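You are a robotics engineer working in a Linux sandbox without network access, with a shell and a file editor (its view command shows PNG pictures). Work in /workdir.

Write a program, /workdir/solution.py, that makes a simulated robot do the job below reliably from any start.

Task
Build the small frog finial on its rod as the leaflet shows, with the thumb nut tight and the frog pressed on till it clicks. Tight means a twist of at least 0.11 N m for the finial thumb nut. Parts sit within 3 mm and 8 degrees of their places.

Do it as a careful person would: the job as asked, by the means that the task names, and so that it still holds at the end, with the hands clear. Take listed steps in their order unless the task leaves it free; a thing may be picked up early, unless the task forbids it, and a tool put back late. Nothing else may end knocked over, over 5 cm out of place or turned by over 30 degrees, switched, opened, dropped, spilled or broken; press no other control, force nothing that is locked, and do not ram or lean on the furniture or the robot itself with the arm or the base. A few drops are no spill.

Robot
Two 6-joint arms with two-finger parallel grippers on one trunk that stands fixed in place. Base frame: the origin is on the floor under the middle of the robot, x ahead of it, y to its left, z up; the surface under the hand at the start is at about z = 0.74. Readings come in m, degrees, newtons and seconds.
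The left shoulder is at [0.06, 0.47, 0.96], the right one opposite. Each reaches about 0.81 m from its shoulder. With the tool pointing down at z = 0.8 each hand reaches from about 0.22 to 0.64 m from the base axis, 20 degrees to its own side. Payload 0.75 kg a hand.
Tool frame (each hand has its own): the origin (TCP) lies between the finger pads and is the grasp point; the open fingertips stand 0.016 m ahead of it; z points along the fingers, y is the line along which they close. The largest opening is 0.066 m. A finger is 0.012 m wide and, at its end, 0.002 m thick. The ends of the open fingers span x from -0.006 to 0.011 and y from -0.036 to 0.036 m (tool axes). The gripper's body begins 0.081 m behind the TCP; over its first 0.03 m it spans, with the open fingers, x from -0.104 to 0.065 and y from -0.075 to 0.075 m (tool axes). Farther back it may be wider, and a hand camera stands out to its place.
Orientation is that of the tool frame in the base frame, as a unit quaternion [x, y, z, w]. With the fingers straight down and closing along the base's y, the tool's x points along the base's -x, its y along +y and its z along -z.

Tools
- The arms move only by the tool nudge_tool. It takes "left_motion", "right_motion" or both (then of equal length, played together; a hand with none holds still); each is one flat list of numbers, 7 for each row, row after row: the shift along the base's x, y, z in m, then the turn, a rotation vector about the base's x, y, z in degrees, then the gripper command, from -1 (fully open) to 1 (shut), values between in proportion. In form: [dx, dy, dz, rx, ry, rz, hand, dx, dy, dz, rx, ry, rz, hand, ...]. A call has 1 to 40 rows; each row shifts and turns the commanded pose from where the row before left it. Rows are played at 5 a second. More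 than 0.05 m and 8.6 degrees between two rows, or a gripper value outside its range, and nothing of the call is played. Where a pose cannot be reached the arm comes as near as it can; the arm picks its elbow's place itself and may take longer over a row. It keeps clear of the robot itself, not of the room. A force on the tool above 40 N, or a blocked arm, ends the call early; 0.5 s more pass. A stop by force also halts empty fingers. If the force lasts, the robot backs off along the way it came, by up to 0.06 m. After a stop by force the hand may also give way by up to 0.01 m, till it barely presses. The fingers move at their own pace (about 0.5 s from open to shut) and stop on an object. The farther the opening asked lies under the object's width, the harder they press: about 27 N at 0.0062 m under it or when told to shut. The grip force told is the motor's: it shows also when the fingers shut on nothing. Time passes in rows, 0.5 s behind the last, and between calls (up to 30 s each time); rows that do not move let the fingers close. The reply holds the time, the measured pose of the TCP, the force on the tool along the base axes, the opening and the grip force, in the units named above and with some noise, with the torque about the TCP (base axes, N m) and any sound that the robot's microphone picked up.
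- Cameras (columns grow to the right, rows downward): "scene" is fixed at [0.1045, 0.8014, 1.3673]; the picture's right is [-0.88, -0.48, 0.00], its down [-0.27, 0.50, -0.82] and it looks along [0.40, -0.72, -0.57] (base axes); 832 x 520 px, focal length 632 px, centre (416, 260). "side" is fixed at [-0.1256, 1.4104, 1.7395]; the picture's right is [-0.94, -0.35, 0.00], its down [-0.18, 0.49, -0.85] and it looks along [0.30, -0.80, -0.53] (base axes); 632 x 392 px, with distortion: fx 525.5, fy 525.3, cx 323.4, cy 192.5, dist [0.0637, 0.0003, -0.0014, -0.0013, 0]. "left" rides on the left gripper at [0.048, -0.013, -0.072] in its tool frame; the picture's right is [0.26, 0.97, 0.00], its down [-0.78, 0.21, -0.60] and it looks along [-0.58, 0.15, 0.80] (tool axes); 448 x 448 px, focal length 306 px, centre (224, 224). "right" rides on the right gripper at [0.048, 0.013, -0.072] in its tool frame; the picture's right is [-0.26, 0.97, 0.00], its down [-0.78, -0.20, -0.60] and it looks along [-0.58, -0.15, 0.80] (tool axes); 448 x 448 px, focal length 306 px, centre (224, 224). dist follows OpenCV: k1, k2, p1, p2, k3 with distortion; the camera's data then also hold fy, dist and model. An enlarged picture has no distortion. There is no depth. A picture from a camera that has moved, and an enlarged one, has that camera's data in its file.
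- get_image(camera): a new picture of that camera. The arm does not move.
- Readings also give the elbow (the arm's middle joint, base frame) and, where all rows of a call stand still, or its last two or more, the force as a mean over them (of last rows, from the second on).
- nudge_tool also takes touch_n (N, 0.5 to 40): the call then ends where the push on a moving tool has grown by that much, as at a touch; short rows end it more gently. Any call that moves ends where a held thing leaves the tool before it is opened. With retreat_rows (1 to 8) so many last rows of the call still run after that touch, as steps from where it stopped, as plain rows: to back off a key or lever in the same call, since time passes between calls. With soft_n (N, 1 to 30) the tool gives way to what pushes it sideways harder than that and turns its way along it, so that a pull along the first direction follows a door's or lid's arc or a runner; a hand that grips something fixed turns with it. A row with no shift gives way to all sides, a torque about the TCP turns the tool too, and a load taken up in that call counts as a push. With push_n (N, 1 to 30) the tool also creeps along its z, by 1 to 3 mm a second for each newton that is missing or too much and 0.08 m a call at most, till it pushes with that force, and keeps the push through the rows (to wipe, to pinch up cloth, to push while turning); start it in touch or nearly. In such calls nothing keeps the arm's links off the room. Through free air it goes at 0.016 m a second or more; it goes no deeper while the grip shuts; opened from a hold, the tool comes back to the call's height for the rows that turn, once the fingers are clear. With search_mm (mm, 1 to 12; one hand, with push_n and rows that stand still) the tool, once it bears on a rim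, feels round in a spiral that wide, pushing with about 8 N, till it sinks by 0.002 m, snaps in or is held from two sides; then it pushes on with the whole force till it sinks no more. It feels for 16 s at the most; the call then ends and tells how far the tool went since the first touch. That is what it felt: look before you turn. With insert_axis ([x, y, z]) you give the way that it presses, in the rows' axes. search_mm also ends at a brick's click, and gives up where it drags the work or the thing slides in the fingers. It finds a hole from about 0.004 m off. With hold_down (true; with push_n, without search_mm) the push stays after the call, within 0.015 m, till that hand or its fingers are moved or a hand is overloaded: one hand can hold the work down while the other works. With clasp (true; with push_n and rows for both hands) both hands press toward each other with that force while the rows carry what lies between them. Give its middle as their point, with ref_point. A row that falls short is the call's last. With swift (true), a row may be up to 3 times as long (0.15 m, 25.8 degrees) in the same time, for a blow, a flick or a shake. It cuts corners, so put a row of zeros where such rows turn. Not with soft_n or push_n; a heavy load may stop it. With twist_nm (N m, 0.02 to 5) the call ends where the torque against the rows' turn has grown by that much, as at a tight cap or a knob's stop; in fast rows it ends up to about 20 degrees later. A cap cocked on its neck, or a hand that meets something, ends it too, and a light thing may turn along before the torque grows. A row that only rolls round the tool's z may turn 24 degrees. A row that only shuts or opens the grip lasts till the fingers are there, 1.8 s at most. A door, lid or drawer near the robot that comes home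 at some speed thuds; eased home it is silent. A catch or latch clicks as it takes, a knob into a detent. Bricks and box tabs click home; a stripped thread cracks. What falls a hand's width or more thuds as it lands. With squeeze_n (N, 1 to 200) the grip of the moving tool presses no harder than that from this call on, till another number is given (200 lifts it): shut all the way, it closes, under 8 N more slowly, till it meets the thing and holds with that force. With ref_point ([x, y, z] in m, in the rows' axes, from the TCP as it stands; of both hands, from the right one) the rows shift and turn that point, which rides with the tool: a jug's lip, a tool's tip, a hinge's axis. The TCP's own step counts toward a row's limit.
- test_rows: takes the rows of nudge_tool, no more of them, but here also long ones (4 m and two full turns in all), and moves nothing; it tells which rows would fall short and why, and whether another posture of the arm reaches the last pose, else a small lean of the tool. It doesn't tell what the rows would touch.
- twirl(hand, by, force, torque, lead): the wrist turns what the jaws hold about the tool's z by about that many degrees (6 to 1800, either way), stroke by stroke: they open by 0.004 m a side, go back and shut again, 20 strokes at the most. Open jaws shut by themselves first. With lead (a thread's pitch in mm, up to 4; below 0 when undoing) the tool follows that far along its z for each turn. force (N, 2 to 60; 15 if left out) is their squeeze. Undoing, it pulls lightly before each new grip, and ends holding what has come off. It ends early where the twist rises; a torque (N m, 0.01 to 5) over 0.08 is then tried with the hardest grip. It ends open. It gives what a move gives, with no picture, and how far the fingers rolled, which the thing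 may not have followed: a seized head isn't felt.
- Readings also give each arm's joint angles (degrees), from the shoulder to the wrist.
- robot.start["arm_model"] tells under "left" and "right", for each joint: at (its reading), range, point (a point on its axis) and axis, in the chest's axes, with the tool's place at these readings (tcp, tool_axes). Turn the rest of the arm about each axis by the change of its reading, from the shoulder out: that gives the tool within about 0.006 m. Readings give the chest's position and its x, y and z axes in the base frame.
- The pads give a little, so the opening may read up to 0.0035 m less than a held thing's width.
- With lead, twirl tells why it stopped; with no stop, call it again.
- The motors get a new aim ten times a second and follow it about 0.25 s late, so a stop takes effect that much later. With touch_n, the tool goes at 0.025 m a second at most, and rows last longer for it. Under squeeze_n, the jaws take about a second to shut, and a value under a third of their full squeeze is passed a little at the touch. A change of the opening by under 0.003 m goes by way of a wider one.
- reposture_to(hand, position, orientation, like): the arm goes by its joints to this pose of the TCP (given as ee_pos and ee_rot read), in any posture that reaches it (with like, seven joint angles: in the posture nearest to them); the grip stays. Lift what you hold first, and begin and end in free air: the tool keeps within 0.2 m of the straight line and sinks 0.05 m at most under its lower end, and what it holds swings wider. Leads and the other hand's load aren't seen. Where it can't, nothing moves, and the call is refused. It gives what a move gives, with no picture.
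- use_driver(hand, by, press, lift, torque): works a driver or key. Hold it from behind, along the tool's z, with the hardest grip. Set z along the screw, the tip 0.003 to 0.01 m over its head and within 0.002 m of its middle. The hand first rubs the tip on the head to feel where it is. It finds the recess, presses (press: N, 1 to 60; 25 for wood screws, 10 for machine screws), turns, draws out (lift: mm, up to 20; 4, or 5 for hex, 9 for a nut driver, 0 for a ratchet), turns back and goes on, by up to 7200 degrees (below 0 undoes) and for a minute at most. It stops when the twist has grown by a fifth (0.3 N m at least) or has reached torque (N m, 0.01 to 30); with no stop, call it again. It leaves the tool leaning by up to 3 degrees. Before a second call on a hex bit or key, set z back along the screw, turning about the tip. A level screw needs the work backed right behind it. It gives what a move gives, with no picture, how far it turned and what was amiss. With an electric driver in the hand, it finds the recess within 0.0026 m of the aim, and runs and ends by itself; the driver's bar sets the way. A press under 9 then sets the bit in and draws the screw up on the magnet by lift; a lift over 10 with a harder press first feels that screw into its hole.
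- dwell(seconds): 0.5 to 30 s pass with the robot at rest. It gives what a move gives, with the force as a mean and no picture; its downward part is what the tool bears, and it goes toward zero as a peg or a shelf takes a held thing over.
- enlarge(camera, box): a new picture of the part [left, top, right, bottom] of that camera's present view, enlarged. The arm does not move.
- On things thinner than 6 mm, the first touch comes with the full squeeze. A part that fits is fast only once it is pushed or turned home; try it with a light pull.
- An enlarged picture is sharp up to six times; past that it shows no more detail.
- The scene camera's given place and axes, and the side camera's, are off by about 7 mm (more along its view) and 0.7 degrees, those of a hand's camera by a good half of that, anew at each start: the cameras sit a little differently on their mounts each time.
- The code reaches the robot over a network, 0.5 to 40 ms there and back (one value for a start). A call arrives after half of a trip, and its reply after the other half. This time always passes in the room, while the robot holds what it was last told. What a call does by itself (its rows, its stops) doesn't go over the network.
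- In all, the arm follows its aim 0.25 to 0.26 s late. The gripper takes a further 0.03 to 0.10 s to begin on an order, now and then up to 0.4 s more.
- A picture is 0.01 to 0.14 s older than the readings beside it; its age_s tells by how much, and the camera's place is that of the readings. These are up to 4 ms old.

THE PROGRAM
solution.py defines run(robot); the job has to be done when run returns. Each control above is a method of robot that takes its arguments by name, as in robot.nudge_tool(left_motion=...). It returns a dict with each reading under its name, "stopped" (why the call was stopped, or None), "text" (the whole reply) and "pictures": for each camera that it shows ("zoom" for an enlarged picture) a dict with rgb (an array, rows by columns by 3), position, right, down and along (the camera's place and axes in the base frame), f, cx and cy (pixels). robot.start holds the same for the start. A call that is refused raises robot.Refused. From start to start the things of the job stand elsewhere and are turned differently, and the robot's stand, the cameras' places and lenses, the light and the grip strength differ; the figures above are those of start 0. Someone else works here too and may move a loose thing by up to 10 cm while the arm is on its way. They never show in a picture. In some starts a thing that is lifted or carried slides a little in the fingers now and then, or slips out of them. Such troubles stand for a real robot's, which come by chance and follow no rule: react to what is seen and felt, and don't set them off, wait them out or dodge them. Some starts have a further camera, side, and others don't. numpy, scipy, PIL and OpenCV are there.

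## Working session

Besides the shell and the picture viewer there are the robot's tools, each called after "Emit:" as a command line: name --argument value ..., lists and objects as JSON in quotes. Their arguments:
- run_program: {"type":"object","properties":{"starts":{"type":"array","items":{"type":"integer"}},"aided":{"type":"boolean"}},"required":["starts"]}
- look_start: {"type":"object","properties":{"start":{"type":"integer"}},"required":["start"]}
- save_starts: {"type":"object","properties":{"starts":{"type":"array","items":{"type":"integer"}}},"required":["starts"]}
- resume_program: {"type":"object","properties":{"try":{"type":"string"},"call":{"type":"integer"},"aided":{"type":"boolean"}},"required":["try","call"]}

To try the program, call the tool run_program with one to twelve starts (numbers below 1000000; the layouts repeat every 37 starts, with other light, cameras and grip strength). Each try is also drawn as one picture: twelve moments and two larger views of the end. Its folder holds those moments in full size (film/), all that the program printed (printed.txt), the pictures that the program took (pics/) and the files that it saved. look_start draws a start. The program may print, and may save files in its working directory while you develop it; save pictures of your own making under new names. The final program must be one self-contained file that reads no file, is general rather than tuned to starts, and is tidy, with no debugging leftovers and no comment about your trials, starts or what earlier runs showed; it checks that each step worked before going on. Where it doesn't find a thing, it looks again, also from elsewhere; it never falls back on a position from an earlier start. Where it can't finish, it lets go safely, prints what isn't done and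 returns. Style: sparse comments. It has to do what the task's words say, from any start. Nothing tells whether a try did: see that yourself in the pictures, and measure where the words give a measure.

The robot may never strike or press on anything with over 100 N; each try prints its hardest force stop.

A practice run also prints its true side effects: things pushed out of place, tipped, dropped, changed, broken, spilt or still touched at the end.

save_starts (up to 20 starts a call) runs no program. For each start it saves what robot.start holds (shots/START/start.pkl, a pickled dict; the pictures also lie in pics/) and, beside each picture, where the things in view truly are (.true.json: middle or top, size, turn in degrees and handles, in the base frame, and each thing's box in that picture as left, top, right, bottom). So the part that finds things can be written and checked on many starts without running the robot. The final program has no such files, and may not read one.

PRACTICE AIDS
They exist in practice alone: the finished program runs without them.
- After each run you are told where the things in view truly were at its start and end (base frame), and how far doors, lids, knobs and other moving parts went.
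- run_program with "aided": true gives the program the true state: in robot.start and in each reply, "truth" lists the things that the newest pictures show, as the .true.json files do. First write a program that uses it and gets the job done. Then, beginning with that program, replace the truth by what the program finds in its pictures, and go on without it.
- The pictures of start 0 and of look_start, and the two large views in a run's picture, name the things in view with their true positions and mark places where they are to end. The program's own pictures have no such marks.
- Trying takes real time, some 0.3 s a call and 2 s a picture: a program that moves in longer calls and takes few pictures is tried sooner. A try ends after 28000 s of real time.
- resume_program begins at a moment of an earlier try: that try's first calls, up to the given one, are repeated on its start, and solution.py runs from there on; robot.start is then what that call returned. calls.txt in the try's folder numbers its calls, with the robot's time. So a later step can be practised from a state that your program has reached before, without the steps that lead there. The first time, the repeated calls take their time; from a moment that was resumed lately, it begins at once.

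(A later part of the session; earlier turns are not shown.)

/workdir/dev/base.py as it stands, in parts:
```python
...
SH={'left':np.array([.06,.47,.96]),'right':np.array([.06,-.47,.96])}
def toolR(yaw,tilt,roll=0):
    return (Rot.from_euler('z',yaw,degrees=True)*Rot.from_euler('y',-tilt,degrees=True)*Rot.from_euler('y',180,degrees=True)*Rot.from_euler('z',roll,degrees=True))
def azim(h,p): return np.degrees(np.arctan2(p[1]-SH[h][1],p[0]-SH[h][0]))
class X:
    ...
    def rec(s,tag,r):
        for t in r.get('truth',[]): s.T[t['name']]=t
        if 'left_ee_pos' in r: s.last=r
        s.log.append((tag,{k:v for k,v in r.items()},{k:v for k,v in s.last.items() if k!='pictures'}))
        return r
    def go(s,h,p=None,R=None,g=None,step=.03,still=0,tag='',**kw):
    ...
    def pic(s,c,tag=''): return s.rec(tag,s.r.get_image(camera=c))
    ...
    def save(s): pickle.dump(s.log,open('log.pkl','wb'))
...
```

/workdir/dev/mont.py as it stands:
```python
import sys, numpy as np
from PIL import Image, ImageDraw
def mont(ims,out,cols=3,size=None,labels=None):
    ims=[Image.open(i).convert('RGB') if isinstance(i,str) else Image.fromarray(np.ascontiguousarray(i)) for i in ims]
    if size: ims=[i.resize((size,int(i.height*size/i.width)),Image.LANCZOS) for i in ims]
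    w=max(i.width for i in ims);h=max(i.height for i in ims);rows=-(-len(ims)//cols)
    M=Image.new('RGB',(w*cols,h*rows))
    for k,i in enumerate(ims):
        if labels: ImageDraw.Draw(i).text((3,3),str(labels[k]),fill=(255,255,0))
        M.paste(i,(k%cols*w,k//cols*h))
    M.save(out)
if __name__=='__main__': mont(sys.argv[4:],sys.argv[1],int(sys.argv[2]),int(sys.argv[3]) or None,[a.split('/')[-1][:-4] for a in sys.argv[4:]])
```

View /workdir/tmp/a.png

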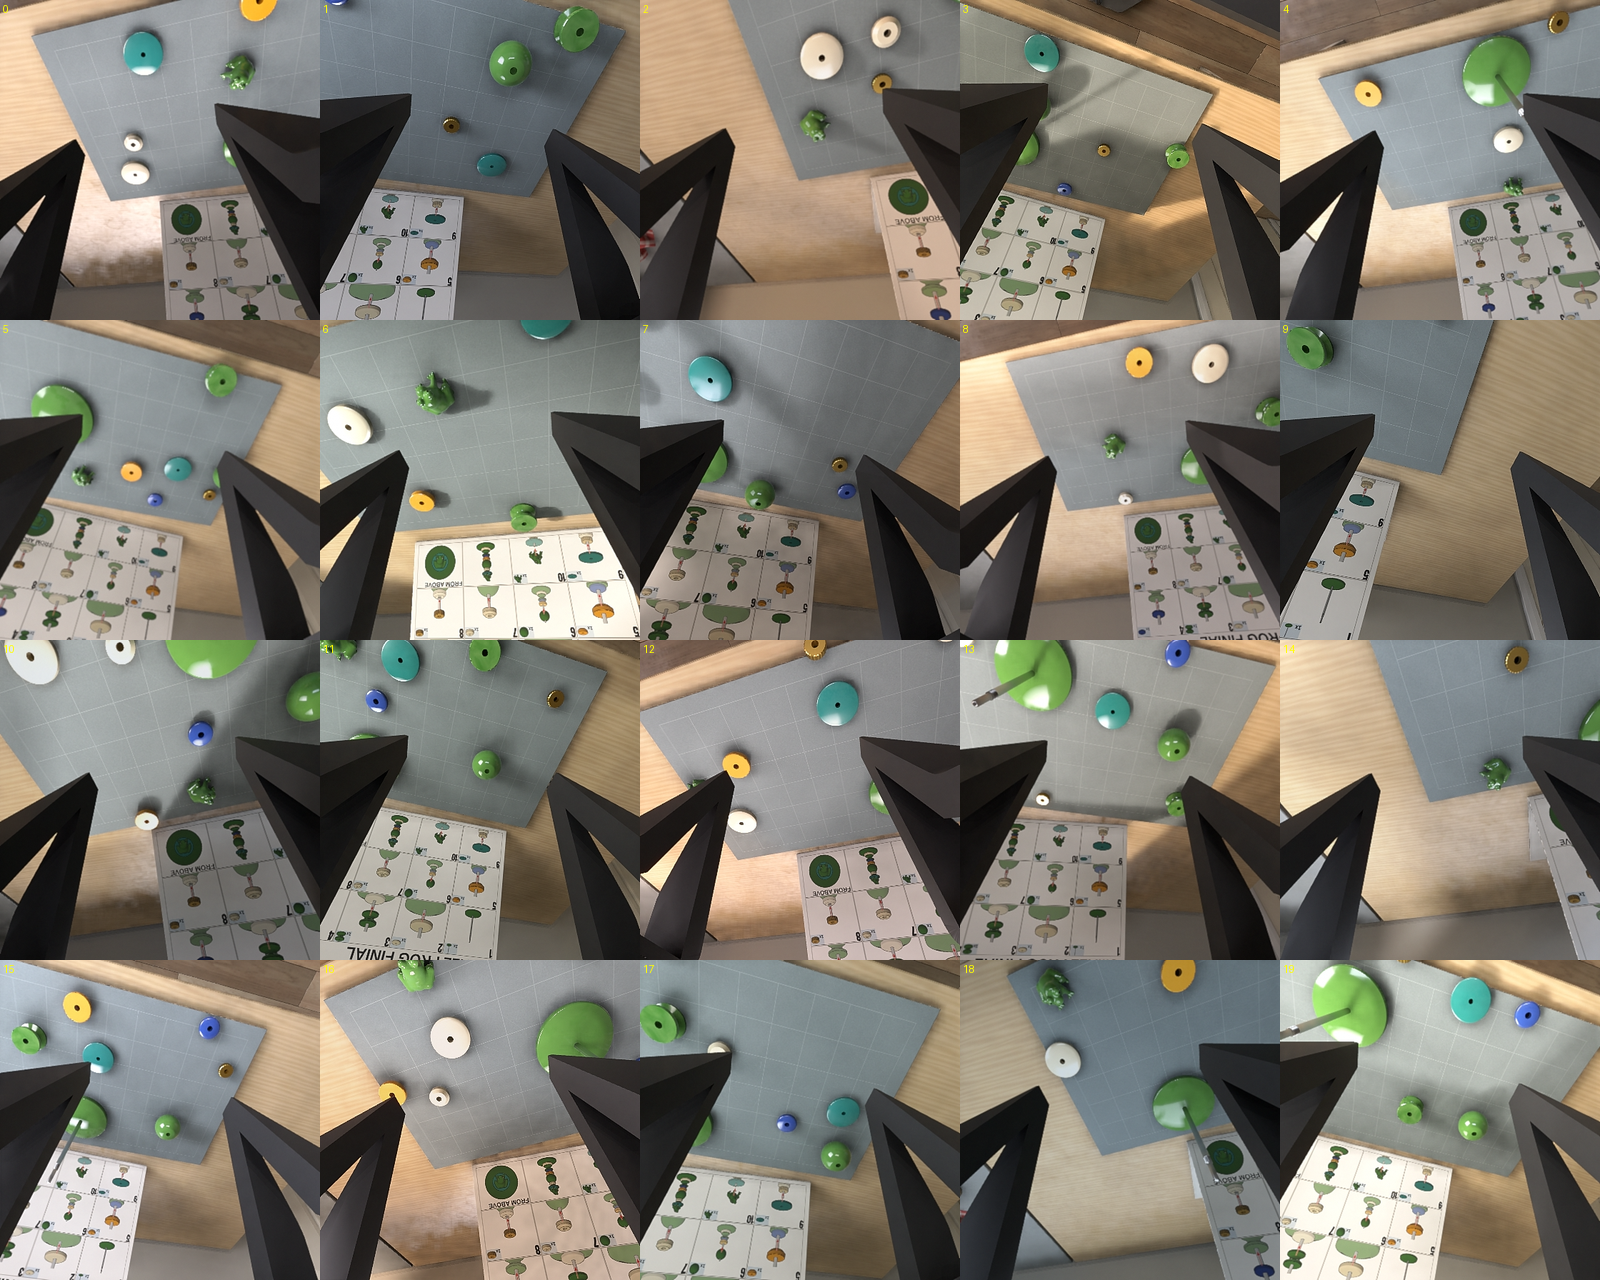

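View /workdir/tmp/b.png

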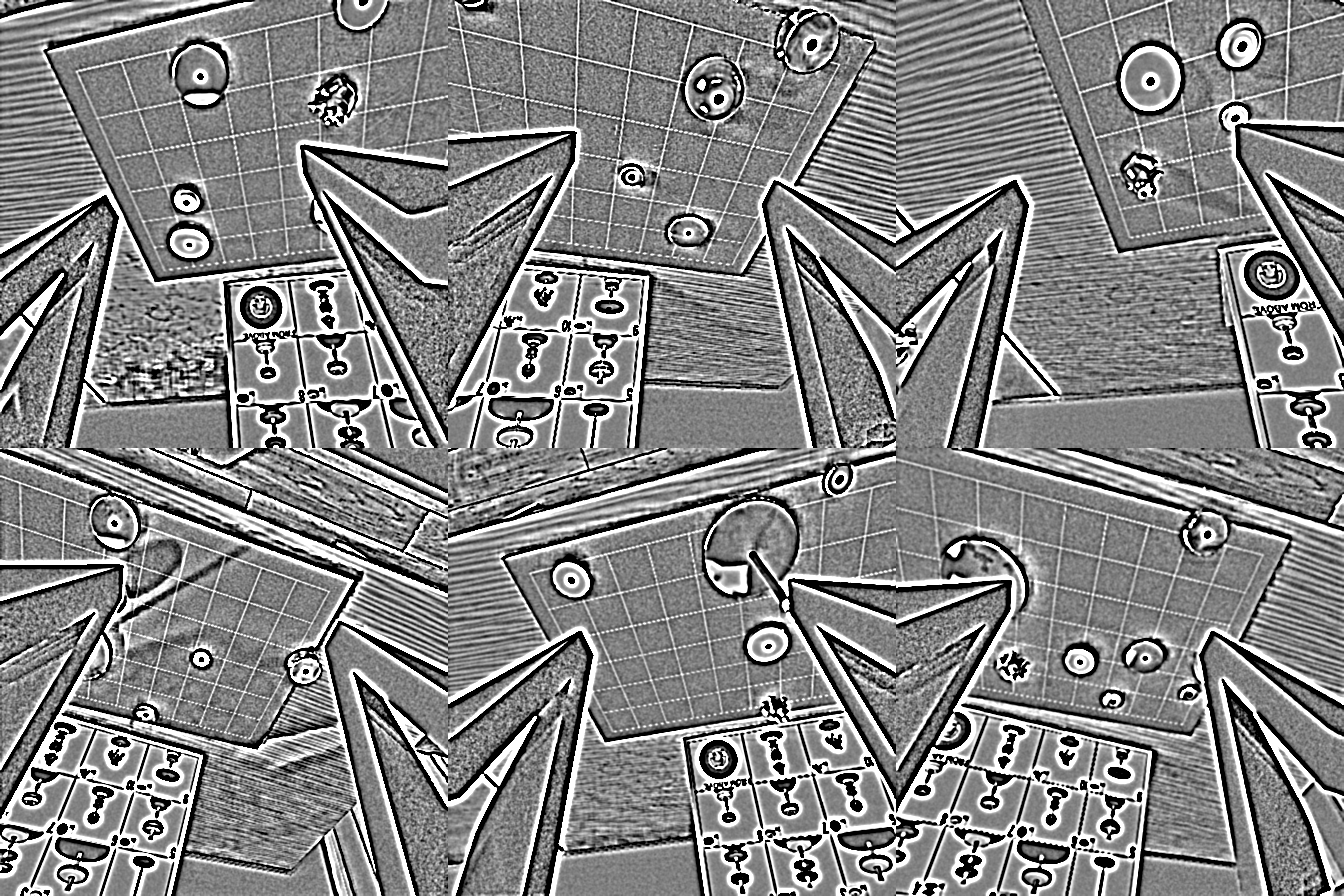

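```bash
cd /workdir; mkdir -p src; cat > src/a_cam.py <<'E'
import itertools

import cv2
import numpy as np
from scipy.optimize import least_squares
from scipy.spatial.transform import Rotation

UP = np.array([0.0, 0.0, 1.0])
BOARD_Z = 0.749
CELL = 0.05


def turn(vector):
    return Rotation.from_rotvec(vector).as_matrix()


def turn_of(matrix):
    return Rotation.from_matrix(matrix).as_rotvec()


def unit(v):
    return v / (np.linalg.norm(v, axis=-1, keepdims=True) + 1e-12)


def pose(position, rotation=np.eye(3)):
    T = np.eye(4)
    T[:3, :3], T[:3, 3] = rotation, position
    return T


def apply(T, points):
    return np.asarray(points) @ T[:3, :3].T + T[:3, 3]


inv = np.linalg.inv


def sample(image, uv):
    uv = np.asarray(uv, np.float32) - 0.5
    flat = uv.reshape(-1, 2)
    wide = np.resize(flat, (len(flat) // 1000 + 1, 1000, 2))
    out = cv2.remap(image, wide, None, cv2.INTER_LINEAR, borderMode=cv2.BORDER_REPLICATE)
    return out.reshape(-1, *image.shape[2:])[:len(flat)].reshape(uv.shape[:-1] + image.shape[2:])


class View:
    """A picture with its camera; T is the camera's pose, read at first and later corrected."""

    def __init__(self, picture):
        self.rgb = np.asarray(picture["rgb"], np.float32)
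        self.f = float(picture["f"])
        self.c = np.array([picture["cx"], picture["cy"]], float)
        u, _, vt = np.linalg.svd(np.array([picture[k] for k in ("right", "down", "along")], float).T)
        self.read = pose(picture["position"], u @ vt)
        self.T = self.read.copy()
        self.size = np.array(self.rgb.shape[1::-1])

    def project(self, points, T=None):
        T = self.T if T is None else T
        p = (np.asarray(points) - T[:3, 3]) @ T[:3, :3]
        return self.c + self.f * p[..., :2] / np.maximum(p[..., 2:], 1e-4)

    def rays(self, uv, T=None):
        T = self.T if T is None else T
        xy = (np.asarray(uv, float) - self.c) / self.f
        return np.concatenate([xy, np.ones_like(xy[..., :1])], -1) @ T[:3, :3].T

    def on_level(self, uv, z, T=None):
        T = self.T if T is None else T
        d = self.rays(uv, T)
        return T[:3, 3] + d * (z - T[2, 3]) / np.minimum(d[..., 2:], -1e-3)

    def inside(self, uv, margin=0):
        return np.all((uv > margin) & (uv < self.size - margin), -1)
E
cat > src/b_grid.py <<'E'


def ridge_points(view):
    """Points and directions of thin bright lines on an even grey ground."""
    logs = np.log(view.rgb + 8)
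    grey = cv2.GaussianBlur(logs.mean(2), (0, 0), 1.1)
    gy, gx = np.gradient(grey)
    gxy, gxx = np.gradient(gx)
    gyy = np.gradient(gy, axis=0)
    bend = (gxx + gyy) / 2 - np.hypot((gxx - gyy) / 2, gxy)
    angle = 0.5 * np.arctan2(-2 * gxy, gyy - gxx)
    nx, ny = np.cos(angle), np.sin(angle)
    shift = (gx * nx + gy * ny) / np.maximum(-bend, 1e-6)
    v, u = np.nonzero((bend < -0.003) & (np.abs(shift) < 0.55))
    n = np.c_[nx[v, u], ny[v, u]]
    uv = np.c_[u, v] + 0.5 + shift[v, u, None] * n
    soft = cv2.GaussianBlur(logs, (0, 0), 1.0)
    a, b, a2, b2 = (sample(soft, uv + k * n) for k in (3.5, -3.5, 6, -6))
    side = (a + b) / 2
    rise = sample(soft, uv).mean(1) - side.mean(1)
    uneven = np.max([np.abs(p - q).mean(1) for p, q in ((a, b), (a, a2), (b, b2))], 0)
    good = ((rise > 0.012) & (rise < 0.3) & (uneven < 0.02 + 0.5 * rise) & (side.mean(1) > np.log(48))
            & (side[:, 0] - side[:, 2] < 0.2) & (np.ptp(side, axis=1) < 0.5) & view.inside(uv, 4))
    return uv[good], n[good] @ [[0, 1], [-1, 0]]


def grid_lines(view, uv, along, T, slack):
    """For each ridge point, the board axis across its line, or -1."""
    p = view.on_level(uv, BOARD_Z, T)
    d = unit(view.on_level(uv + along, BOARD_Z, T) - p)
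    near = np.linalg.norm(p - T[:3, 3], axis=1) < 3.6 * (T[2, 3] - BOARD_Z)
    return np.where(near & (np.abs(d[:, :2]).min(1) < slack), np.abs(d[:, :2]).argmin(1), -1)


def search_grid(view, uv, along, origin, span):
    """The camera pose near view.T under which the ridge points repeat best with the grid's pitch."""
    axis = grid_lines(view, uv, along, view.T, 0.3)
    sets = [view.rays(uv[axis == k]) for k in (0, 1)]
    sets = [s[::len(s) // 300 + 1] for s in sets]
    if min(map(len, sets)) < 15:
        return None
    steps = np.radians(np.arange(-span, span + 0.1, 1.5))
    turns = turn(list(itertools.product(steps, repeat=3))).astype(np.float32)
    heights = (view.T[2, 3] - BOARD_Z + np.arange(-3, 3.1, 0.75) * (0.002 + span / 1500)).astype(np.float32)
    waves = []
    for k, rays in enumerate(sets):
        rays = rays.T.astype(np.float32)
        slope = turns[:, k] @ rays / np.maximum(-turns[:, 2] @ rays, 0.05)
        phase = slope[:, None] * (heights[:, None] * np.float32(2 * np.pi / CELL))
        waves.append(np.cos(phase).mean(2) + 1j * np.sin(phase).mean(2))
    i, j = np.unravel_index(np.argmax(np.abs(waves[0]) + np.abs(waves[1])), waves[0].shape)
    T = pose(view.T[:3, 3], turns[i] @ view.T[:3, :3])
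    T[2, 3] = BOARD_Z + heights[j]
    for k in (0, 1):
        T[k, 3] += wrap(origin[k] - np.angle(waves[k][i, j]) * CELL / (2 * np.pi) - T[k, 3], CELL)
    return T


def wrap(x, period):
    return (x + period / 2) % period - period / 2


def moved(T, x):
    return pose(T[:3, 3] + x[:3], turn(x[3:]) @ T[:3, :3])


def fit_grid(view, origin, span):
    """The camera's pose over the board's printed grid, with its 6 x 6 information; None if unclear."""
    uv, along = ridge_points(view)
    T = search_grid(view, uv, along, origin, span) if len(uv) > 60 else None
    if T is None:
        return None
    prior = np.diag(1 / np.r_[[0.01] * 3, [0.05] * 3] ** 2)
    for scale in (5, 4, 3, 2, 1.5, 1, 0.7, 0.6, 0.5, 0.5):
        axis = grid_lines(view, uv, along, T, 0.25)
        q, k = uv[axis >= 0], axis[axis >= 0]
        row = np.arange(len(q))

        def across(points, camera):
            return view.on_level(points, BOARD_Z, camera)[row, k] - origin[k]

        x = across(q, T)
        pixel = np.hypot(across(q + [1, 0], T) - x, across(q + [0, 1], T) - x)
        r = wrap(x, CELL) / pixel
        J = np.array([(across(q, moved(T, e)) - x) / 1e-5 / pixel for e in np.eye(6) * 1e-5]).T
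        w = np.clip(1 - (r / (2.5 * scale)) ** 2, 0, 1) ** 2
        info = J.T @ (J * w[:, None])
        T = moved(T, -np.linalg.solve(info + prior, J.T @ (w * r)))
    lines = [np.unique(np.round(x[(w > 0.5) & (k == a)] / CELL), return_counts=True)[1] for a in (0, 1)]
    counts = [int((n >= 15).sum()) for n in lines]
    view.grid = counts, round(float(w.sum())), round(float(w.mean()), 2)
    if min(counts) < 2 or sum(counts) < 5 or w.mean() < 0.4:
        return None
    return T, info
E
cat > dev/ld.py <<'E'
import glob, json, pickle, sys, numpy as np
from PIL import Image
sys.path.insert(0,'/workdir/dev')
from mont import mont
for _f in sorted(glob.glob('/workdir/src/*.py')): exec(compile(open(_f).read(),_f,'exec'))
np.set_printoptions(suppress=True,linewidth=170,precision=2)
def loadpic(p):
    d=json.load(open(p[:-4]+'.json')); d['rgb']=np.array(Image.open(p).convert('RGB')); return d
def start(s): return pickle.load(open(f'/workdir/shots/{s}/start.pkl','rb'))
def truth(s):
    th={}
    for f in glob.glob(f'/workdir/shots/{s}/pics/*.true.json'):
        for t in json.load(open(f))['things']: th[t['name']]=t
    return th
E
cat > tmp/g.py <<'E'
exec(open('dev/ld.py').read())
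import time
for s in range(20):
    st=start(s); b=truth(s)['finial project board']
    for h in ('left','right'):
        v=View(st['pictures'][h]); t=time.time()
        o=np.array(b['centre'][:2])+[0,0.025]
        r=fit_grid(v,o,6)
        if r is None: print(s,h,None,getattr(v,'grid',0)); continue
        T,I=r; sd=np.sqrt(np.diag(inv(I)))
        print(s,h[0],v.grid,(T[:3,3]-v.read[:3,3])*1e3,np.degrees(turn_of(T[:3,:3]@v.read[:3,:3].T)),b['yaw']+90,sd[:3]*1e3,'%.2f'%(time.time()-t))
E
python3 tmp/g.py
```

```text
0 l ([7, 9], 2152, 0.84) [-4.62 -1.43  5.66] [-3.05  1.63  2.3 ] 0.0 [0.32 0.31 0.16] 0.12
0 r ([7, 8], 1721, 0.82) [-2.57  4.3  -0.53] [-0.71 -0.46  3.38] 0.0 [0.39 0.42 0.2 ] 0.09
1 l ([7, 8], 1805, 0.8) [-4.47 -7.4  -2.52] [ 2.74 -3.77 -1.79] -1.0 [0.3  0.34 0.19] 0.09
1 r ([6, 9], 1958, 0.86) [-1.71  0.26 -6.07] [ 0.83 -2.65  0.98] -1.0 [0.32 0.31 0.18] 0.09
2 l ([6, 7], 1032, 0.83) [ 5.31 -2.64  0.77] [1.45 2.37 2.75] 0.0 [0.6  0.77 0.6 ] 0.08
2 r ([6, 6], 979, 0.85) [ 8.56  1.37 -5.09] [-3.55 -0.39 -1.39] 0.0 [0.45 0.53 0.28] 0.06
3 l ([7, 9], 1191, 0.87) [ 8.61  1.07 -0.52] [-1.73  2.38  3.59] 1.0 [0.49 0.8  0.35] 0.06
3 r ([7, 7], 1554, 0.85) [-0.99  5.15 -2.24] [-0.57  0.46 -0.13] 1.0 [0.4  0.52 0.19] 0.08
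4 l ([7, 9], 1696, 0.8) [ 2.55 -1.45  0.25] [ 2.41 -1.21 -0.08] 0.0 [0.37 0.41 0.19] 0.09
4 r ([7, 9], 1477, 0.85) [-3.74 -1.27 -1.07] [ 1.1  -1.42  1.52] 0.0 [0.33 0.44 0.27] 0.08
5 l ([7, 10], 1636, 0.85) [2.02 9.58 6.09] [-1.72  2.2  -1.71] 1.0 [0.4  0.47 0.24] 0.07
5 r ([7, 9], 2110, 0.9) [ 2.79  1.05 -2.36] [-0.98 -2.31  0.78] 1.0 [0.28 0.31 0.17] 0.09
6 l ([6, 6], 938, 0.84) [-6.64 -2.27  4.09] [-4.62  1.84  3.56] -1.0 [0.8  0.72 0.45] 0.06
6 r ([7, 10], 2219, 0.84) [ 4.34 -0.92 -7.5 ] [-2.58 -2.02  3.38] -1.0 [0.19 0.2  0.12] 0.07
7 l ([7, 9], 1904, 0.81) [-3.81  0.08  0.22] [ 0.46 -1.67  1.47] 0.0 [0.33 0.28 0.16] 0.06
7 r ([6, 8], 1041, 0.86) [-5.38 -2.51 -0.37] [-1.17  0.14  3.39] 0.0 [0.64 0.8  0.43] 0.05
8 l ([7, 8], 1107, 0.82) [ 5.74 -6.   -4.06] [ 3.44 -2.53  0.98] -1.0 [0.52 0.6  0.36] 0.05
8 r ([7, 9], 1618, 0.85) [  1.36 -10.28   6.11] [1.   1.09 5.21] -1.0 [0.56 0.62 0.29] 0.06
9 l ([5, 6], 964, 0.81) [ 9.   -1.88  0.42] [-1.3   0.51  0.83] 1.0 [0.82 0.57 0.47] 0.05
9 r ([6, 9], 2254, 0.89) [ 2.15 -1.18 -7.  ] [0.27 1.34 1.07] 1.0 [0.19 0.19 0.09] 0.06
10 l ([7, 7], 1452, 0.81) [ 8.25 12.79 -4.62] [ 2.    1.58 -1.63] 0.0 [0.32 0.38 0.17] 0.05
10 r ([6, 9], 1666, 0.83) [-2.99  1.55 -0.49] [ 1.52 -0.93 -0.22] 0.0 [0.34 0.28 0.16] 0.06
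11 l ([7, 9], 1684, 0.85) [ 0.58  0.09 -0.44] [-1.48  1.13  0.6 ] 0.0 [0.47 0.46 0.24] 0.07
11 r ([7, 10], 1670, 0.84) [-1.99  8.35 -0.21] [-2.17 -3.05 -4.31] 0.0 [0.47 0.46 0.24] 0.07
12 l ([7, 9], 2055, 0.87) [ -3.76 -11.73   2.52] [-1.21 -1.98  1.97] 0.0 [0.28 0.3  0.18] 0.07
12 r ([7, 9], 1994, 0.87) [-1.81  3.21  6.53] [-0.33 -0.3  -0.89] 0.0 [0.23 0.33 0.15] 0.07
13 l ([6, 10], 1725, 0.85) [-5.13  0.03 -0.47] [ 1.09 -1.42 -3.78] -1.0 [0.49 0.37 0.24] 0.06
13 r ([7, 6], 1880, 0.87) [ 8.87 -5.2  -2.8 ] [-2.06  1.82 -0.91] -1.0 [0.24 0.35 0.18] 0.07
14 l ([7, 8], 1870, 0.77) [ 6.18  1.66 -8.54] [ 2.5  -0.34 -1.79] 0.0 [0.32 0.36 0.17] 0.06
14 r ([3, 5], 840, 0.5) [-27.29  -7.49   2.18] [ 0.06  3.72 -0.04] 0.0 [0.58 0.67 0.37] 0.06
15 l ([7, 9], 1255, 0.84) [-5.38 -2.27  2.97] [-1.17  1.16 -1.22] -1.0 [0.59 0.61 0.34] 0.05
15 r ([7, 8], 1569, 0.87) [-4.27  0.93  2.26] [ 0.36 -1.62  4.43] -1.0 [0.23 0.32 0.21] 0.04
16 l ([7, 8], 1685, 0.87) [-3.94 -5.65 -5.95] [ 1.53 -2.78  2.06] 0.0 [0.4  0.41 0.25] 0.04
16 r ([7, 8], 1611, 0.84) [ 4.53  4.01 -2.7 ] [ 1.58  1.49 -4.1 ] 0.0 [0.34 0.39 0.17] 0.06
17 l ([7, 8], 1821, 0.86) [ 7.33 11.8   8.78] [-0.78  3.94 -0.7 ] 0.0 [0.3  0.43 0.16] 0.06
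17 r ([7, 7], 1471, 0.72) [-0.03  0.94 -4.02] [ 2.62 -0.42  0.81] 0.0 [0.43 0.54 0.28] 0.07
18 l ([7, 11], 2084, 0.87) [-7.04  0.01  3.69] [-1.9   0.32 -0.29] 1.0 [0.4  0.44 0.2 ] 0.06
18 r ([10, 7], 1615, 0.57) [-38.2   -5.01  -1.84] [ 0.43  3.99 -5.1 ] 1.0 [0.45 0.48 0.23] 0.06
19 l ([6, 9], 1507, 0.85) [ 1.98 -0.86 -3.63] [-4.01  1.29  1.49] 0.0 [0.33 0.35 0.2 ] 0.07
19 r ([7, 7], 1479, 0.88) [ 2.94 -2.49  1.66] [-0.67  1.3  -0.16] 0.0 [0.39 0.56 0.23] 0.07
```

```bash
cd /workdir; cat > src/c_kin.py <<'E'


SIDE = {"left": 1, "right": -1}
UPPER, KINK, FORE, HAND = 0.3059, np.arctan(0.2), 0.3, 0.2
LIMITS = np.radians([[-170, -98, 16, -170, -100, -168], [170, 68, 172, 170, 121, 168]])


def about(axis, angle):
    return turn(np.eye(3)[axis] * angle)


def tool_axes(heading, tilt=0.0, roll=0.0):
    """Fingers down, then leant forward by tilt towards heading, and rolled about themselves."""
    return about(2, heading) @ about(1, np.pi - tilt) @ about(2, roll)


class Kinematics:
    """Joints: waist, shoulder, elbow, forearm roll, wrist pitch, wrist roll."""

    def __init__(self, shoulder):
        self.shoulder = np.asarray(shoulder, float)

    def forward(self, q):
        waist = about(2, q[0])
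        fore = waist @ about(1, q[1] + q[2])
        R = fore @ about(2, q[3]) @ about(1, q[4]) @ about(2, q[5])
        elbow = self.shoulder + UPPER * (waist @ about(1, q[1] + KINK))[:, 2]
        return pose(elbow + FORE * fore[:, 2] + HAND * R[:, 2], R)

    def joints(self, T):
        d = T[:3, 3] - HAND * T[:3, 2] - self.shoulder
        span = np.linalg.norm(d)
        bend = np.arccos(np.clip((span ** 2 - UPPER ** 2 - FORE ** 2) / (2 * UPPER * FORE), -1, 1))
        upper = np.arctan2(np.hypot(*d[:2]), d[2]) - np.arctan2(FORE * np.sin(bend), UPPER + FORE * np.cos(bend))
        waist = np.arctan2(d[1], d[0])
        W = (about(2, waist) @ about(1, upper + bend)).T @ T[:3, :3]
        wrist = np.arctan2(W[1, 2], W[0, 2]), np.arccos(np.clip(W[2, 2], -1, 1)), np.arctan2(W[2, 1], -W[2, 0])
        return np.array([waist, upper - KINK, bend + KINK, *wrist])

    def heading(self, point):
        return np.arctan2(point[1] - self.shoulder[1], point[0] - self.shoulder[0])
E
cat > tmp/k.py <<'E'
exec(open('dev/ld.py').read())
for s in range(3):
    st=start(s)
    for h in SIDE:
        K=Kinematics([.06,.47*SIDE[h],.96])
        T=pose(st[h+'_ee_pos'],Rotation.from_quat(st[h+'_ee_rot']).as_matrix())
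        q=K.joints(T); print(np.degrees(q),st['arm_model'][h]['at'],np.abs(K.forward(q)-T).max())
        v=View(st['pictures'][h]); print((inv(T)@v.read)[:3].round(4).tolist())
E
python3 tmp/k.py
cat src/a_cam.py src/c_kin.py dev/base.py - > solution.py <<'E'
def run(robot):
    x=X(robot); rng=np.random.default_rng(0)
    foot=np.array(x.T['weighted finial foot']['centre'])
    def gq(h,T,tag=''):
        K=Kinematics(SH[h]); q0=K.joints(pose(x.cp[h],x.cR[h].as_matrix())); q1=K.joints(T)
        n=int(np.abs(q1-q0).max()/.06)+1
        Ts=[K.forward(q0+(q1-q0)*k/n) for k in range(n+1)]
        rows=[]
        for a,b in zip(Ts,Ts[1:]): rows.append([*(b[:3,3]-a[:3,3]),*np.degrees(turn_of(b[:3,:3]@a[:3,:3].T)),-1])
        rows+=[[0,0,0,0,0,0,-1]]*2
        for i in range(0,len(rows),40): r=x.rec('go'+tag,robot.nudge_tool(**{h+'_motion':[float(v) for v in np.ravel(rows[i:i+40])]}))
        x.cp[h]=T[:3,3].copy(); x.cR[h]=Rot.from_matrix(T[:3,:3])
        x.log[-1][1]['cmd']=T
        if np.linalg.norm(x.p(h)-T[:3,3])>.03: print(r['text']); x.save(); raise SystemExit
    for h in SIDE:
        o='right' if h=='left' else 'left'
        p=SH[o]+[.3,0,.1]; gq(o,pose(p,tool_axes(0)))
        K=Kinematics(SH[h]); k=0
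        while k<30:
            p=np.array([rng.uniform(.28,.52),SIDE[h]*rng.uniform(-.05,.33),rng.uniform(.87,1.02)])
            T=pose(p,tool_axes(K.heading(p)+rng.normal()*.15,rng.uniform(-.15,.6),rng.normal()*.5))
            q=K.joints(T)
            if q[2]<.5 or q[4]<.35 or q[4]>2: continue
            gq(h,T); x.pic(h,'r'); k+=1
        p=np.array([.36,SIDE[h]*.05,.96]); T=pose(p,tool_axes(K.heading(p),.2)); gq(h,T); x.pic(h,'s')
        if h=='left':
            for ax in range(3):
                for sg in (1,1,1,1,-1,-1,-1,-1,-1,-1,1,1):
                    T=T.copy(); T[ax,3]+=sg*.004; gq(h,T); x.pic(h,'s')
    x.save()
    h='right'; p=np.array([.33,-.25,.95]); a=azim(h,p)
    x.go(h,p,toolR(a,30)); 
    for i in range(4):
        print(x.last['right_joint angles'])
        r=x.go(h,x.cp[h]-[0,0,.03])
    print(r['text'])
    print(robot.test_rows(right_motion=[0,0,.15,0,0,0,-1])['text'])
    r=x.go(h,x.cp[h]+[0,0,.15]); print(r['text'])
E
```

```text
[-41.57  11.64  85.83   0.04  83.18 -41.57] [41.56, 11.77, 0.0, 85.73, -0.05, 83.16, 41.51] 2.220446049250313e-16
[[0.2556, -0.7748, -0.5782, 0.0483], [0.9668, 0.2043, 0.1535, -0.0128], [-0.0009, -0.5983, 0.8013, -0.073]]
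[52.67 20.45 68.    0.09 92.19 52.44] [52.7, 20.53, 0.0, 67.98, 0.07, 92.2, 52.43] 3.3306690738754696e-16
[[-0.2559, -0.7751, -0.5778, 0.0485], [0.9667, -0.2054, -0.1526, 0.0125], [-0.0003, -0.5976, 0.8018, -0.0723]]
[-51.65  15.47  80.27   0.01  84.83 -51.77] [51.67, 15.62, 0.0, 80.16, 0.01, 84.81, 51.7] 3.452099717193846e-16
[[0.2544, -0.7754, -0.5779, 0.0481], [0.9671, 0.2048, 0.151, -0.013], [0.0013, -0.5973, 0.802, -0.0728]]
[50.75 10.41 83.   -0.02 87.16 50.64] [50.77, 10.47, 0.0, 83.0, -0.04, 87.11, 50.62] 4.440892098500626e-16
[[-0.257, -0.7746, -0.5778, 0.048], [0.9664, -0.2054, -0.1545, 0.0132], [0.0009, -0.5981, 0.8014, -0.0724]]
[-60.69  18.8   62.5   -0.02  99.37 -60.69] [60.69, 18.97, 0.0, 62.32, 0.03, 99.46, 60.63] 1.6653345369377348e-16
[[0.2552, -0.7758, -0.5771, 0.048], [0.9669, 0.2047, 0.1525, -0.0129], [-0.0002, -0.5969, 0.8023, -0.0733]]
[25.51 12.91 82.51  0.04 85.19 25.4 ] [25.5, 13.07, 0.0, 82.38, 0.12, 85.23, 25.34] 4.163336342344337e-16
[[-0.2563, -0.776, -0.5763, 0.0484], [0.9666, -0.206, -0.1526, 0.0136], [-0.0003, -0.5962, 0.8029, -0.0725]]
```

Emit:
run_program --starts '[15]' --aided true

```text
start 15: the program ran to its end; ended at 318 s after 206 calls; force stops 0; side effects: none; picture: runs/005_start15/film.png
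truly, at the start (base frame, m): weighted finial foot middle [0.557, 0.065, 0.841], turned -140.0 degrees; plinth disc middle [0.523, -0.242, 0.755], turned 91.0 degrees; waisted spool middle [0.401, -0.026, 0.764], turned 24.0 degrees; bead ring middle [0.315, 0.274, 0.754], turned 111.0 degrees; flared cup middle [0.332, 0.054, 0.757], turned 19.0 degrees; finial ball middle [0.525, 0.253, 0.774], turned 6.0 degrees; neck collar middle [0.297, -0.126, 0.756], turned 10.0 degrees; lily pad middle [0.412, 0.091, 0.753], turned -14.0 degrees; finial thumb nut middle [0.38, 0.331, 0.754], turned -2.0 degrees; little frog middle [0.6, -0.192, 0.768], turned 50.0 degrees; finial project board middle [0.466, 0.023, 0.744], turned -91.0 degrees
truly, at the end (base frame, m): weighted finial foot middle [0.557, 0.065, 0.841], turned -140.0 degrees; plinth disc middle [0.523, -0.242, 0.755], turned 91.0 degrees; waisted spool middle [0.401, -0.026, 0.764], turned 24.0 degrees; bead ring middle [0.315, 0.274, 0.754], turned 111.0 degrees; flared cup middle [0.332, 0.054, 0.757], turned 19.0 degrees; finial ball middle [0.525, 0.253, 0.774], turned 6.0 degrees; neck collar middle [0.297, -0.126, 0.756], turned 10.0 degrees; lily pad middle [0.412, 0.091, 0.753], turned -14.0 degrees; finial thumb nut middle [0.38, 0.331, 0.754], turned -2.0 degrees; little frog middle [0.6, -0.192, 0.768], turned 50.0 degrees; finial project board middle [0.466, 0.023, 0.744], turned -91.0 degrees
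 right t312.1 err [ 0.7  5.1 -0.4] [-0.   1.4  0.8] F [2.1, 2.3, 0.5] gap 0.0659 None []
[39.0, -12.9, 0.0, 131.0, 2.4, 33.2, -2.5]
 right t313.1 err [ 0.8  3.2 10.5] [1.2 0.3 0.5] F [-0.5, 0.9, 1.3] gap 0.0659 None []
[38.7, -11.6, 0.0, 134.6, 3.2, 26.6, -3.4]
 right t314.0 err [ 1.2  2.1 11.6] [1.2 0.3 0.5] F [0.2, 0.2, 2.0] gap 0.0659 None []
[38.4, -7.7, 0.0, 137.5, 4.7, 19.8, -5.1]
 right t314.9 err [ 0.5  0.4 10.8] [1.1 0.2 0.4] F [1.7, 0.8, 2.4] gap 0.0659 None []
[38.3, -3.0, 0.0, 140.2, 7.3, 12.5, -7.8]
 right t316.0 err [0.8 1.5 9.7] [1.1 0.3 0.7] F [1.2, -0.6, 2.2] gap 0.0659 None []
time: 316.0
left_ee_pos: [0.359, 0.4684, 1.0608]
left_ee_rot: [0.0, 1.0, -0.007, -0.004]
left_wrist_force: [-0.3, 0.3, 0.0]
left_wrist_torque: [0.03, 0.02, 0.01]
left_finger_gap: 0.0661
left_grasp_force: 0.1
left_joint angles: [-0.2, -11.1, 0.0, 102.1, 0.8, 89.4, -0.2]
left_elbow: [0.0611, 0.4708, 1.2674]
right_ee_pos: [0.3308, -0.2485, 0.8397]
right_ee_rot: [-0.327, 0.908, 0.098, 0.244]
right_wrist_force: [1.2, -0.6, 2.2]
right_wrist_torque: [-0.07, 0.1, 0.04]
right_finger_gap: 0.0659
right_grasp_force: 0.1
right_joint angles: [38.3, 2.9, 0.0, 141.7, 19.5, 5.2, -20.4]
right_elbow: [0.1197, -0.4249, 1.2596]
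right joints allow a turn about the tool's z of: [200.0, -160.0]
chest position: [-0.0, -0.0001, 0.96]
chest axes: [[1.0, 0.0, 0.0], [0.0, 1.0, 0.0], [0.0, 0.0, 1.0]]
every row is in reach
 right t317.8 err [-2.6  0.8 -5.8] [-0.2  2.   0.5] F [0.5, 0.9, -2.5] gap 0.0659 None []
time: 317.8
left_ee_pos: [0.3589, 0.4683, 1.0609]
left_ee_rot: [0.0, 1.0, -0.007, -0.004]
left_wrist_force: [0.2, 0.2, 0.7]
left_wrist_torque: [0.01, 0.0, -0.02]
left_finger_gap: 0.0661
left_grasp_force: 0.0
left_joint angles: [-0.2, -11.1, 0.0, 102.1, 0.8, 89.4, -0.2]
left_elbow: [0.0611, 0.4708, 1.2674]
right_ee_pos: [0.3274, -0.2492, 0.9742]
right_ee_rot: [-0.327, 0.913, 0.092, 0.227]
right_wrist_force: [0.5, 0.9, -2.5]
right_wrist_torque: [0.1, -0.05, 0.02]
right_finger_gap: 0.0659
right_grasp_force: 0.0
right_joint angles: [38.7, -15.9, 0.0, 128.4, 2.4, 39.3, -2.3]
right_elbow: [0.0391, -0.4864, 1.2651]
right joints allow a turn about the tool's z of: [170.0, -170.0]
chest position: [-0.0, -0.0001, 0.96]
chest axes: [[1.0, 0.0, 0.0], [0.0, 1.0, 0.0], [0.0, 0.0, 1.0]]
```

```bash
cd /workdir; cat > tmp/cal.py <<'E'
exec(open('dev/ld.py').read())
L=pickle.load(open('runs/005_start15/log.pkl','rb'))
o=np.array([.466,.023+.025])
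D={h:[] for h in SIDE}; cmd=None
for tag,r,last in L:
    if 'cmd' in r: cmd=r['cmd']
    if tag in 'rs':
        h=list(r['pictures'])[0]; v=View(r['pictures'][h]); g=fit_grid(v,o,6)
        T=pose(last[h+'_ee_pos'],Rotation.from_quat(last[h+'_ee_rot']).as_matrix())
        D[h].append(dict(tag=tag,T=T,cmd=cmd,read=v.read,g=g,grid=getattr(v,'grid',0),F=last[h+'_wrist_force']))
pickle.dump(D,open('tmp/cal.pkl','wb'))
for h in D:
    K=Kinematics([.06,.47*SIDE[h],.96])
    for d in D[h]:
        q=K.joints(d['T']); e=np.degrees(q-K.joints(d['cmd']))
        if h=='right': continue
        if d['g'] is None: print(d['tag'],None,d['grid']); continue
        T=d['g'][0]; X=inv(d['T'])@d['read']; Tt=T@inv(X)
        print(d['tag'],np.degrees(q).round(0),e.round(1),d['grid'][2],((Tt[:3,3]-d['T'][:3,3])*1e3).round(1),np.degrees(turn_of(Tt[:3,:3]@d['T'][:3,:3].T)).round(2))
E
python3 tmp/cal.py
```

```text
r [-48.  30.  87.  -1.  37.  10.] [ 0.3 -0.5  0.3 -1.5  0.3  1.6] 0.77 [-2.2  2.8  0.3] [-0.56  0.13  0.  ]
r [-30.   5. 111. -11.  40.  22.] [ 0.4  1.2  0.  -1.4  0.3  1.5] 0.79 [-4.3  2.   0.8] [-0.94 -0.18 -0.19]
r [-52.  17. 107.   6.  37.  -7.] [ 0.7 -0.7  0.7 -1.6  0.5  1.8] 0.76 [-3.7  1.2  0.1] [-0.5   0.47 -0.02]
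r [-44.  19.  75.  -5.  66.  17.] [ 0.2 -0.5  0.8 -1.1  0.2  0.7] 0.87 [-3.8  1.8  0.6] [-1.03  0.34 -0.89]
r [-44.  30.  80.   0.  56.   6.] [ 0.3 -1.   1.1 -1.2 -0.3  1.1] 0.73 [-3.7  1.7  0.7] [-0.96  0.54 -0.42]
r [-30.  -3. 106.   3.  63.  28.] [ 0.3  1.5 -0.8 -1.3  0.5  0.8] 0.82 [-6.3  0.4  0.4] [-1.17  0.4  -0.68]
r [-47.  37.  59.  -1.  84.  59.] [ 0.6 -0.4  0.5 -0.7  1.3  0.4] 0.8 [-1.9  2.2  1.3] [-1.4   1.06 -0.92]
r [-35. -23. 132. -12.  45.  42.] [ 0.9  0.6 -0.4 -1.8  1.5  2.3] 0.74 [-5.2  0.1  0.7] [-0.96 -0.2  -0.34]
r [-57.  42.  50.  -0.  87. -25.] [ 0.2 -0.8  2.1 -0.5 -1.2  0.3] 0.82 [-4.4 -0.4  1. ] [-1.15  1.13 -1.04]
r [-54.  42.  63.  -1.  73.  -3.] [ 0.1  1.7  0.  -0.7  0.6  0.1] 0.75 [-3.5  0.5  1.3] [-1.18  1.05 -0.67]
r [-26. -11. 131. -12.  46.  51.] [ 0.5  0.8 -1.1 -1.2  2.3  1.1] 0.78 [-4.7 -0.2  1.5] [-1.14 -0.13 -0.19]
r [-27.  -7. 122.   2.  46. -45.] [-0.  -0.9  0.7 -0.1 -0.1  0.1] 0.76 [-6.2 -2.8  0.8] [-0.85  0.16 -0.25]
r [-39.  34.  56.   5.  76. -38.] [ 0.1 -0.5  1.3 -0.1 -1.  -0.2] 0.79 [-5.4  0.6  0.3] [-1.09  0.6  -1.07]
r [-37.  14.  90.  -1.  82.  32.] [ 0.3  1.8 -1.  -1.   1.1  0.4] 0.83 [-5.3 -0.   1.7] [-1.81  0.86 -0.69]
r [-30. -18. 120.  -2.  66. -33.] [ 0.1  0.8 -0.5 -0.4  0.5  0.7] 0.85 [-7.2 -4.4  1.8] [-1.32  0.32 -0.72]
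r [-22.  15. 100.  -3.  55. -25.] [-0.1 -0.8  0.7 -0.4  0.6  0.5] 0.69 [-6.3 -1.4  1. ] [-1.24  0.05 -0.34]
r [-47. -14. 128.   1.  46.  -1.] [ 0.7  0.5 -0.3 -1.3  1.   1.4] 0.81 [-5.9 -1.   0.1] [-0.65  0.51 -0.09]
r [-37.  13.  86.  -6.  54.  31.] [ 0.4 -0.3  0.5 -1.1  0.9  0.7] 0.86 [-3.8  3.1  0.6] [-0.89  0.06 -0.59]
r [-50.  20.  71.   0.  86. -48.] [ 0.1 -0.3  0.2 -0.2  0.2  0.2] 0.86 [-6.  -2.5  1.5] [-1.22  0.94 -1.08]
r [-45.  47.  52.  -0.  66. -17.] [ 0.2  0.   0.4 -0.6  0.3  0.3] 0.72 [-3.8  1.7  0.7] [-0.95  0.5  -0.74]
r [-37.  21.  96.   2.  38.  -5.] [ 0.1  1.8 -0.3 -1.2  0.8  1.4] 0.73 [-3.9  2.3  0. ] [-0.68  0.23 -0.16]
r [-36.  31.  69. -15.  56.  40.] [ 0.3  0.1  0.  -1.1  1.2  0.8] 0.82 [-2.2  3.9  1.4] [-1.06 -0.1  -0.52]
r [-29.   6. 121.   1.  44. -58.] [-0.1  0.7  0.1  0.1  0.1  0.3] 0.68 [-5.  -4.   1.3] [-0.92  0.29 -0.  ]
r [-59.  20.  97.  -1.  59. -22.] [ 0.2 -0.8  1.  -0.5 -0.3  0. ] 0.79 [-4.6 -1.6  1.5] [-0.96  1.01 -0.31]
r [-24.   3. 102.  -1.  74.  57.] [ 0.2  1.6 -0.9 -0.9  1.3  0.5] 0.83 [-5.   0.5  1.4] [-1.75  0.42 -0.66]
r [-37.  36.  62.   1.  77.  16.] [ 0.1 -0.4  0.5 -0.7  0.5  0.5] 0.72 [-4.2  2.3  1.1] [-1.47  0.82 -0.84]
r [-28.   9. 104.   5.  38. -52.] [ 0.   1.4 -0.1 -0.3  0.4  0.5] 0.67 [-4.7 -0.3  0.4] [-0.43  0.19 -0.08]
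r [-44.  39.  66.  -2.  53.  21.] [ 0.5 -0.4  1.2 -1.1  0.1  0.7] 0.7 [-2.6  3.6  0.4] [-0.82  0.34 -0.45]
r [-29.   5. 106.  -1.  71.  15.] [ 0.3  1.  -0.5 -1.   0.5  0.9] 0.83 [-6.5 -1.2  1.4] [-1.68  0.48 -0.5 ]
r [-32.  26.  83.  -3.  51. -12.] [ 0.5 -0.7  1.2 -1.   0.2  1.3] 0.72 [-4.7  1.7  0.8] [-1.06  0.15 -0.45]
s [-54.  26.  75.  -1.  69.   1.] [ 0.7  1.3  0.1 -0.9  0.1  0.7] 0.79 [-4.2  0.5  1.1] [-0.97  0.75 -0.7 ]
s [-54.  26.  74.  -1.  69.   1.] [ 0.3  0.8  0.1 -0.8  0.2  0.5] 0.78 [-4.2  0.5  1.2] [-0.96  0.72 -0.74]
s [-54.  26.  74.  -1.  69.   1.] [ 0.2  0.3  0.4 -0.8  0.1  0.4] 0.78 [-4.4  0.5  1.1] [-0.94  0.71 -0.72]
s [-53.  26.  73.  -1.  70.   2.] [ 0.2  0.   0.4 -0.7 -0.   0.3] 0.8 [-4.1  0.5  1. ] [-0.94  0.68 -0.74]
s [-53.  27.  72.  -1.  70.   2.] [ 0.2 -0.1  0.5 -0.7  0.1  0.3] 0.81 [-4.3  0.6  1.1] [-0.97  0.7  -0.76]
s [-53.  27.  72.  -1.  70.   2.] [ 0.5  0.4 -0.3 -0.8  0.3  0.7] 0.81 [-4.4  0.5  1.1] [-0.96  0.67 -0.75]
s [-53.  27.  73.  -1.  70.   2.] [ 0.5  0.9 -0.  -0.9  0.4  0.7] 0.82 [-4.1  0.4  1.1] [-1.    0.74 -0.73]
s [-54.  27.  74.  -1.  69.   1.] [ 0.5  1.3  0.3 -1.   0.3  0.7] 0.79 [-4.   0.4  1.2] [-0.99  0.74 -0.7 ]
s [-54.  27.  75.  -1.  69.   1.] [ 0.4  1.8 -0.1 -0.9  0.5  0.5] 0.77 [-4.   0.4  1.2] [-0.98  0.79 -0.7 ]
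s [-54.  26.  76.  -1.  69.   0.] [ 0.4  1.7  0.1 -0.9  0.2  0.6] 0.79 [-4.1  0.4  1.1] [-0.98  0.82 -0.69]
s [-55.  26.  76.  -1.  68.  -0.] [ 0.5  1.7  0.1 -1.   0.2  0.8] 0.82 [-4.1  0.3  1. ] [-0.97  0.81 -0.68]
s [-55.  26.  76.  -1.  68.   0.] [ 0.2  1.2  0.8 -0.9 -0.   0.5] 0.78 [-3.8  0.2  1.1] [-0.98  0.81 -0.68]
s [-54.  26.  75.  -1.  69.   0.] [ 0.1  0.9  0.5 -0.7  0.1  0.3] 0.76 [-4.2  0.3  1.1] [-0.97  0.77 -0.71]
s [-54.  26.  75.  -1.  69.   1.] [ 0.1  1.5 -0.6 -0.7  0.6  0.2] 0.79 [-4.2  0.4  1.4] [-0.96  0.76 -0.7 ]
s [-54.  26.  77.  -1.  69.   1.] [ 0.1  2.  -0.3 -0.7  0.6  0.3] 0.82 [-4.2  0.3  1.3] [-0.98  0.79 -0.69]
s [-54.  25.  77.  -1.  68.   1.] [ 0.1  2.  -0.6 -0.7  0.7  0.3] 0.8 [-4.1  0.1  1.3] [-0.98  0.75 -0.68]
s [-53.  24.  79.  -1.  68.   2.] [ 0.2  1.9 -0.5 -0.7  0.7  0.4] 0.8 [-4.1  0.3  1.1] [-1.01  0.81 -0.66]
s [-53.  24.  78.  -1.  68.   2.] [ 0.5  1.2  0.3 -0.8  0.3  0.7] 0.79 [-4.2  0.2  1. ] [-0.99  0.78 -0.66]
s [-53.  24.  77.  -1.  68.   1.] [ 0.6  0.6  0.3 -0.8  0.3  0.8] 0.79 [-4.1  0.3  0.9] [-0.96  0.74 -0.68]
s [-54.  24.  76.  -1.  69.   1.] [ 0.6 -0.1  0.3 -0.9  0.1  0.8] 0.83 [-4.4  0.2  0.8] [-0.95  0.7  -0.74]
s [-54.  25.  76.  -1.  69.   1.] [ 0.5 -0.3  0.7 -0.9 -0.1  0.7] 0.81 [-4.1  0.3  1. ] [-0.94  0.71 -0.73]
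s [-54.  25.  74.  -1.  69.   0.] [ 0.5 -0.2  0.5 -0.9  0.   0.7] 0.81 [-4.3  0.4  1. ] [-0.93  0.73 -0.74]
s [-55.  26.  73.  -1.  70.   0.] [ 0.5 -0.2  0.6 -0.9 -0.   0.7] 0.78 [-4.3  0.2  0.8] [-0.94  0.68 -0.74]
s [-55.  26.  73.  -1.  70.   0.] [ 0.2  0.5 -0.5 -0.8  0.4  0.4] 0.77 [-4.3  0.1  0.7] [-0.93  0.68 -0.75]
s [-54.  26.  74.  -1.  69.   0.] [ 0.1  1.2 -0.5 -0.8  0.7  0.2] 0.76 [-4.1  0.3  1.2] [-0.97  0.77 -0.72]
s [-54.  26.  75.  -1.  70.   0.] [ 0.2  1.2  0.2 -0.8  0.2  0.3] 0.78 [-4.3  0.3  1.2] [-0.95  0.76 -0.72]
s [-54.  26.  75.  -1.  70.   0.] [ 0.2  1.3  0.8 -0.8 -0.2  0.3] 0.81 [-4.3  0.4  1. ] [-0.97  0.76 -0.73]
s [-54.  26.  74.  -1.  71.   0.] [ 0.2  1.5  0.5 -0.9  0.   0.3] 0.78 [-4.2  0.2  1. ] [-0.97  0.78 -0.75]
s [-54.  26.  73.  -1.  72.   0.] [ 0.2  1.5  0.4 -0.9  0.1  0.3] 0.78 [-4.4  0.5  0.9] [-1.02  0.77 -0.79]
s [-54.  26.  73.  -1.  71.   0.] [ 0.3  1.4 -0.  -0.9  0.4  0.4] 0.78 [-4.4  0.6  1. ] [-0.99  0.76 -0.77]
s [-54.  26.  73.  -1.  71.   0.] [ 0.3  1.3 -0.5 -0.9  0.7  0.4] 0.77 [-4.3  0.5  1. ] [-0.96  0.75 -0.74]
s [-54.  26.  74.  -1.  70.   0.] [ 0.3  1.1 -0.4 -0.9  0.5  0.4] 0.78 [-4.5  0.4  1.1] [-0.96  0.74 -0.74]
s [-54.  26.  74.  -1.  69.   0.] [ 0.3  1.  -0.6 -1.   0.7  0.5] 0.78 [-4.3  0.4  1. ] [-0.96  0.73 -0.74]
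s [-54.  26.  75.  -1.  69.   0.] [ 0.2  0.8 -0.6 -0.7  0.7  0.3] 0.78 [-4.5  0.5  0.9] [-0.95  0.71 -0.71]
s [-54.  26.  76.  -1.  68.   0.] [ 0.2  0.7 -0.1 -0.7  0.4  0.4] 0.77 [-4.   0.2  1. ] [-0.94  0.73 -0.68]
s [-54.  26.  76.  -1.  68.   0.] [ 0.2  0.8  0.4 -0.7 -0.   0.4] 0.82 [-4.   0.3  1. ] [-0.96  0.77 -0.68]
s [-54.  26.  76.  -1.  69.   0.] [ 0.3  0.9  0.8 -0.9 -0.2  0.5] 0.77 [-4.3  0.5  1.2] [-0.95  0.75 -0.71]
```

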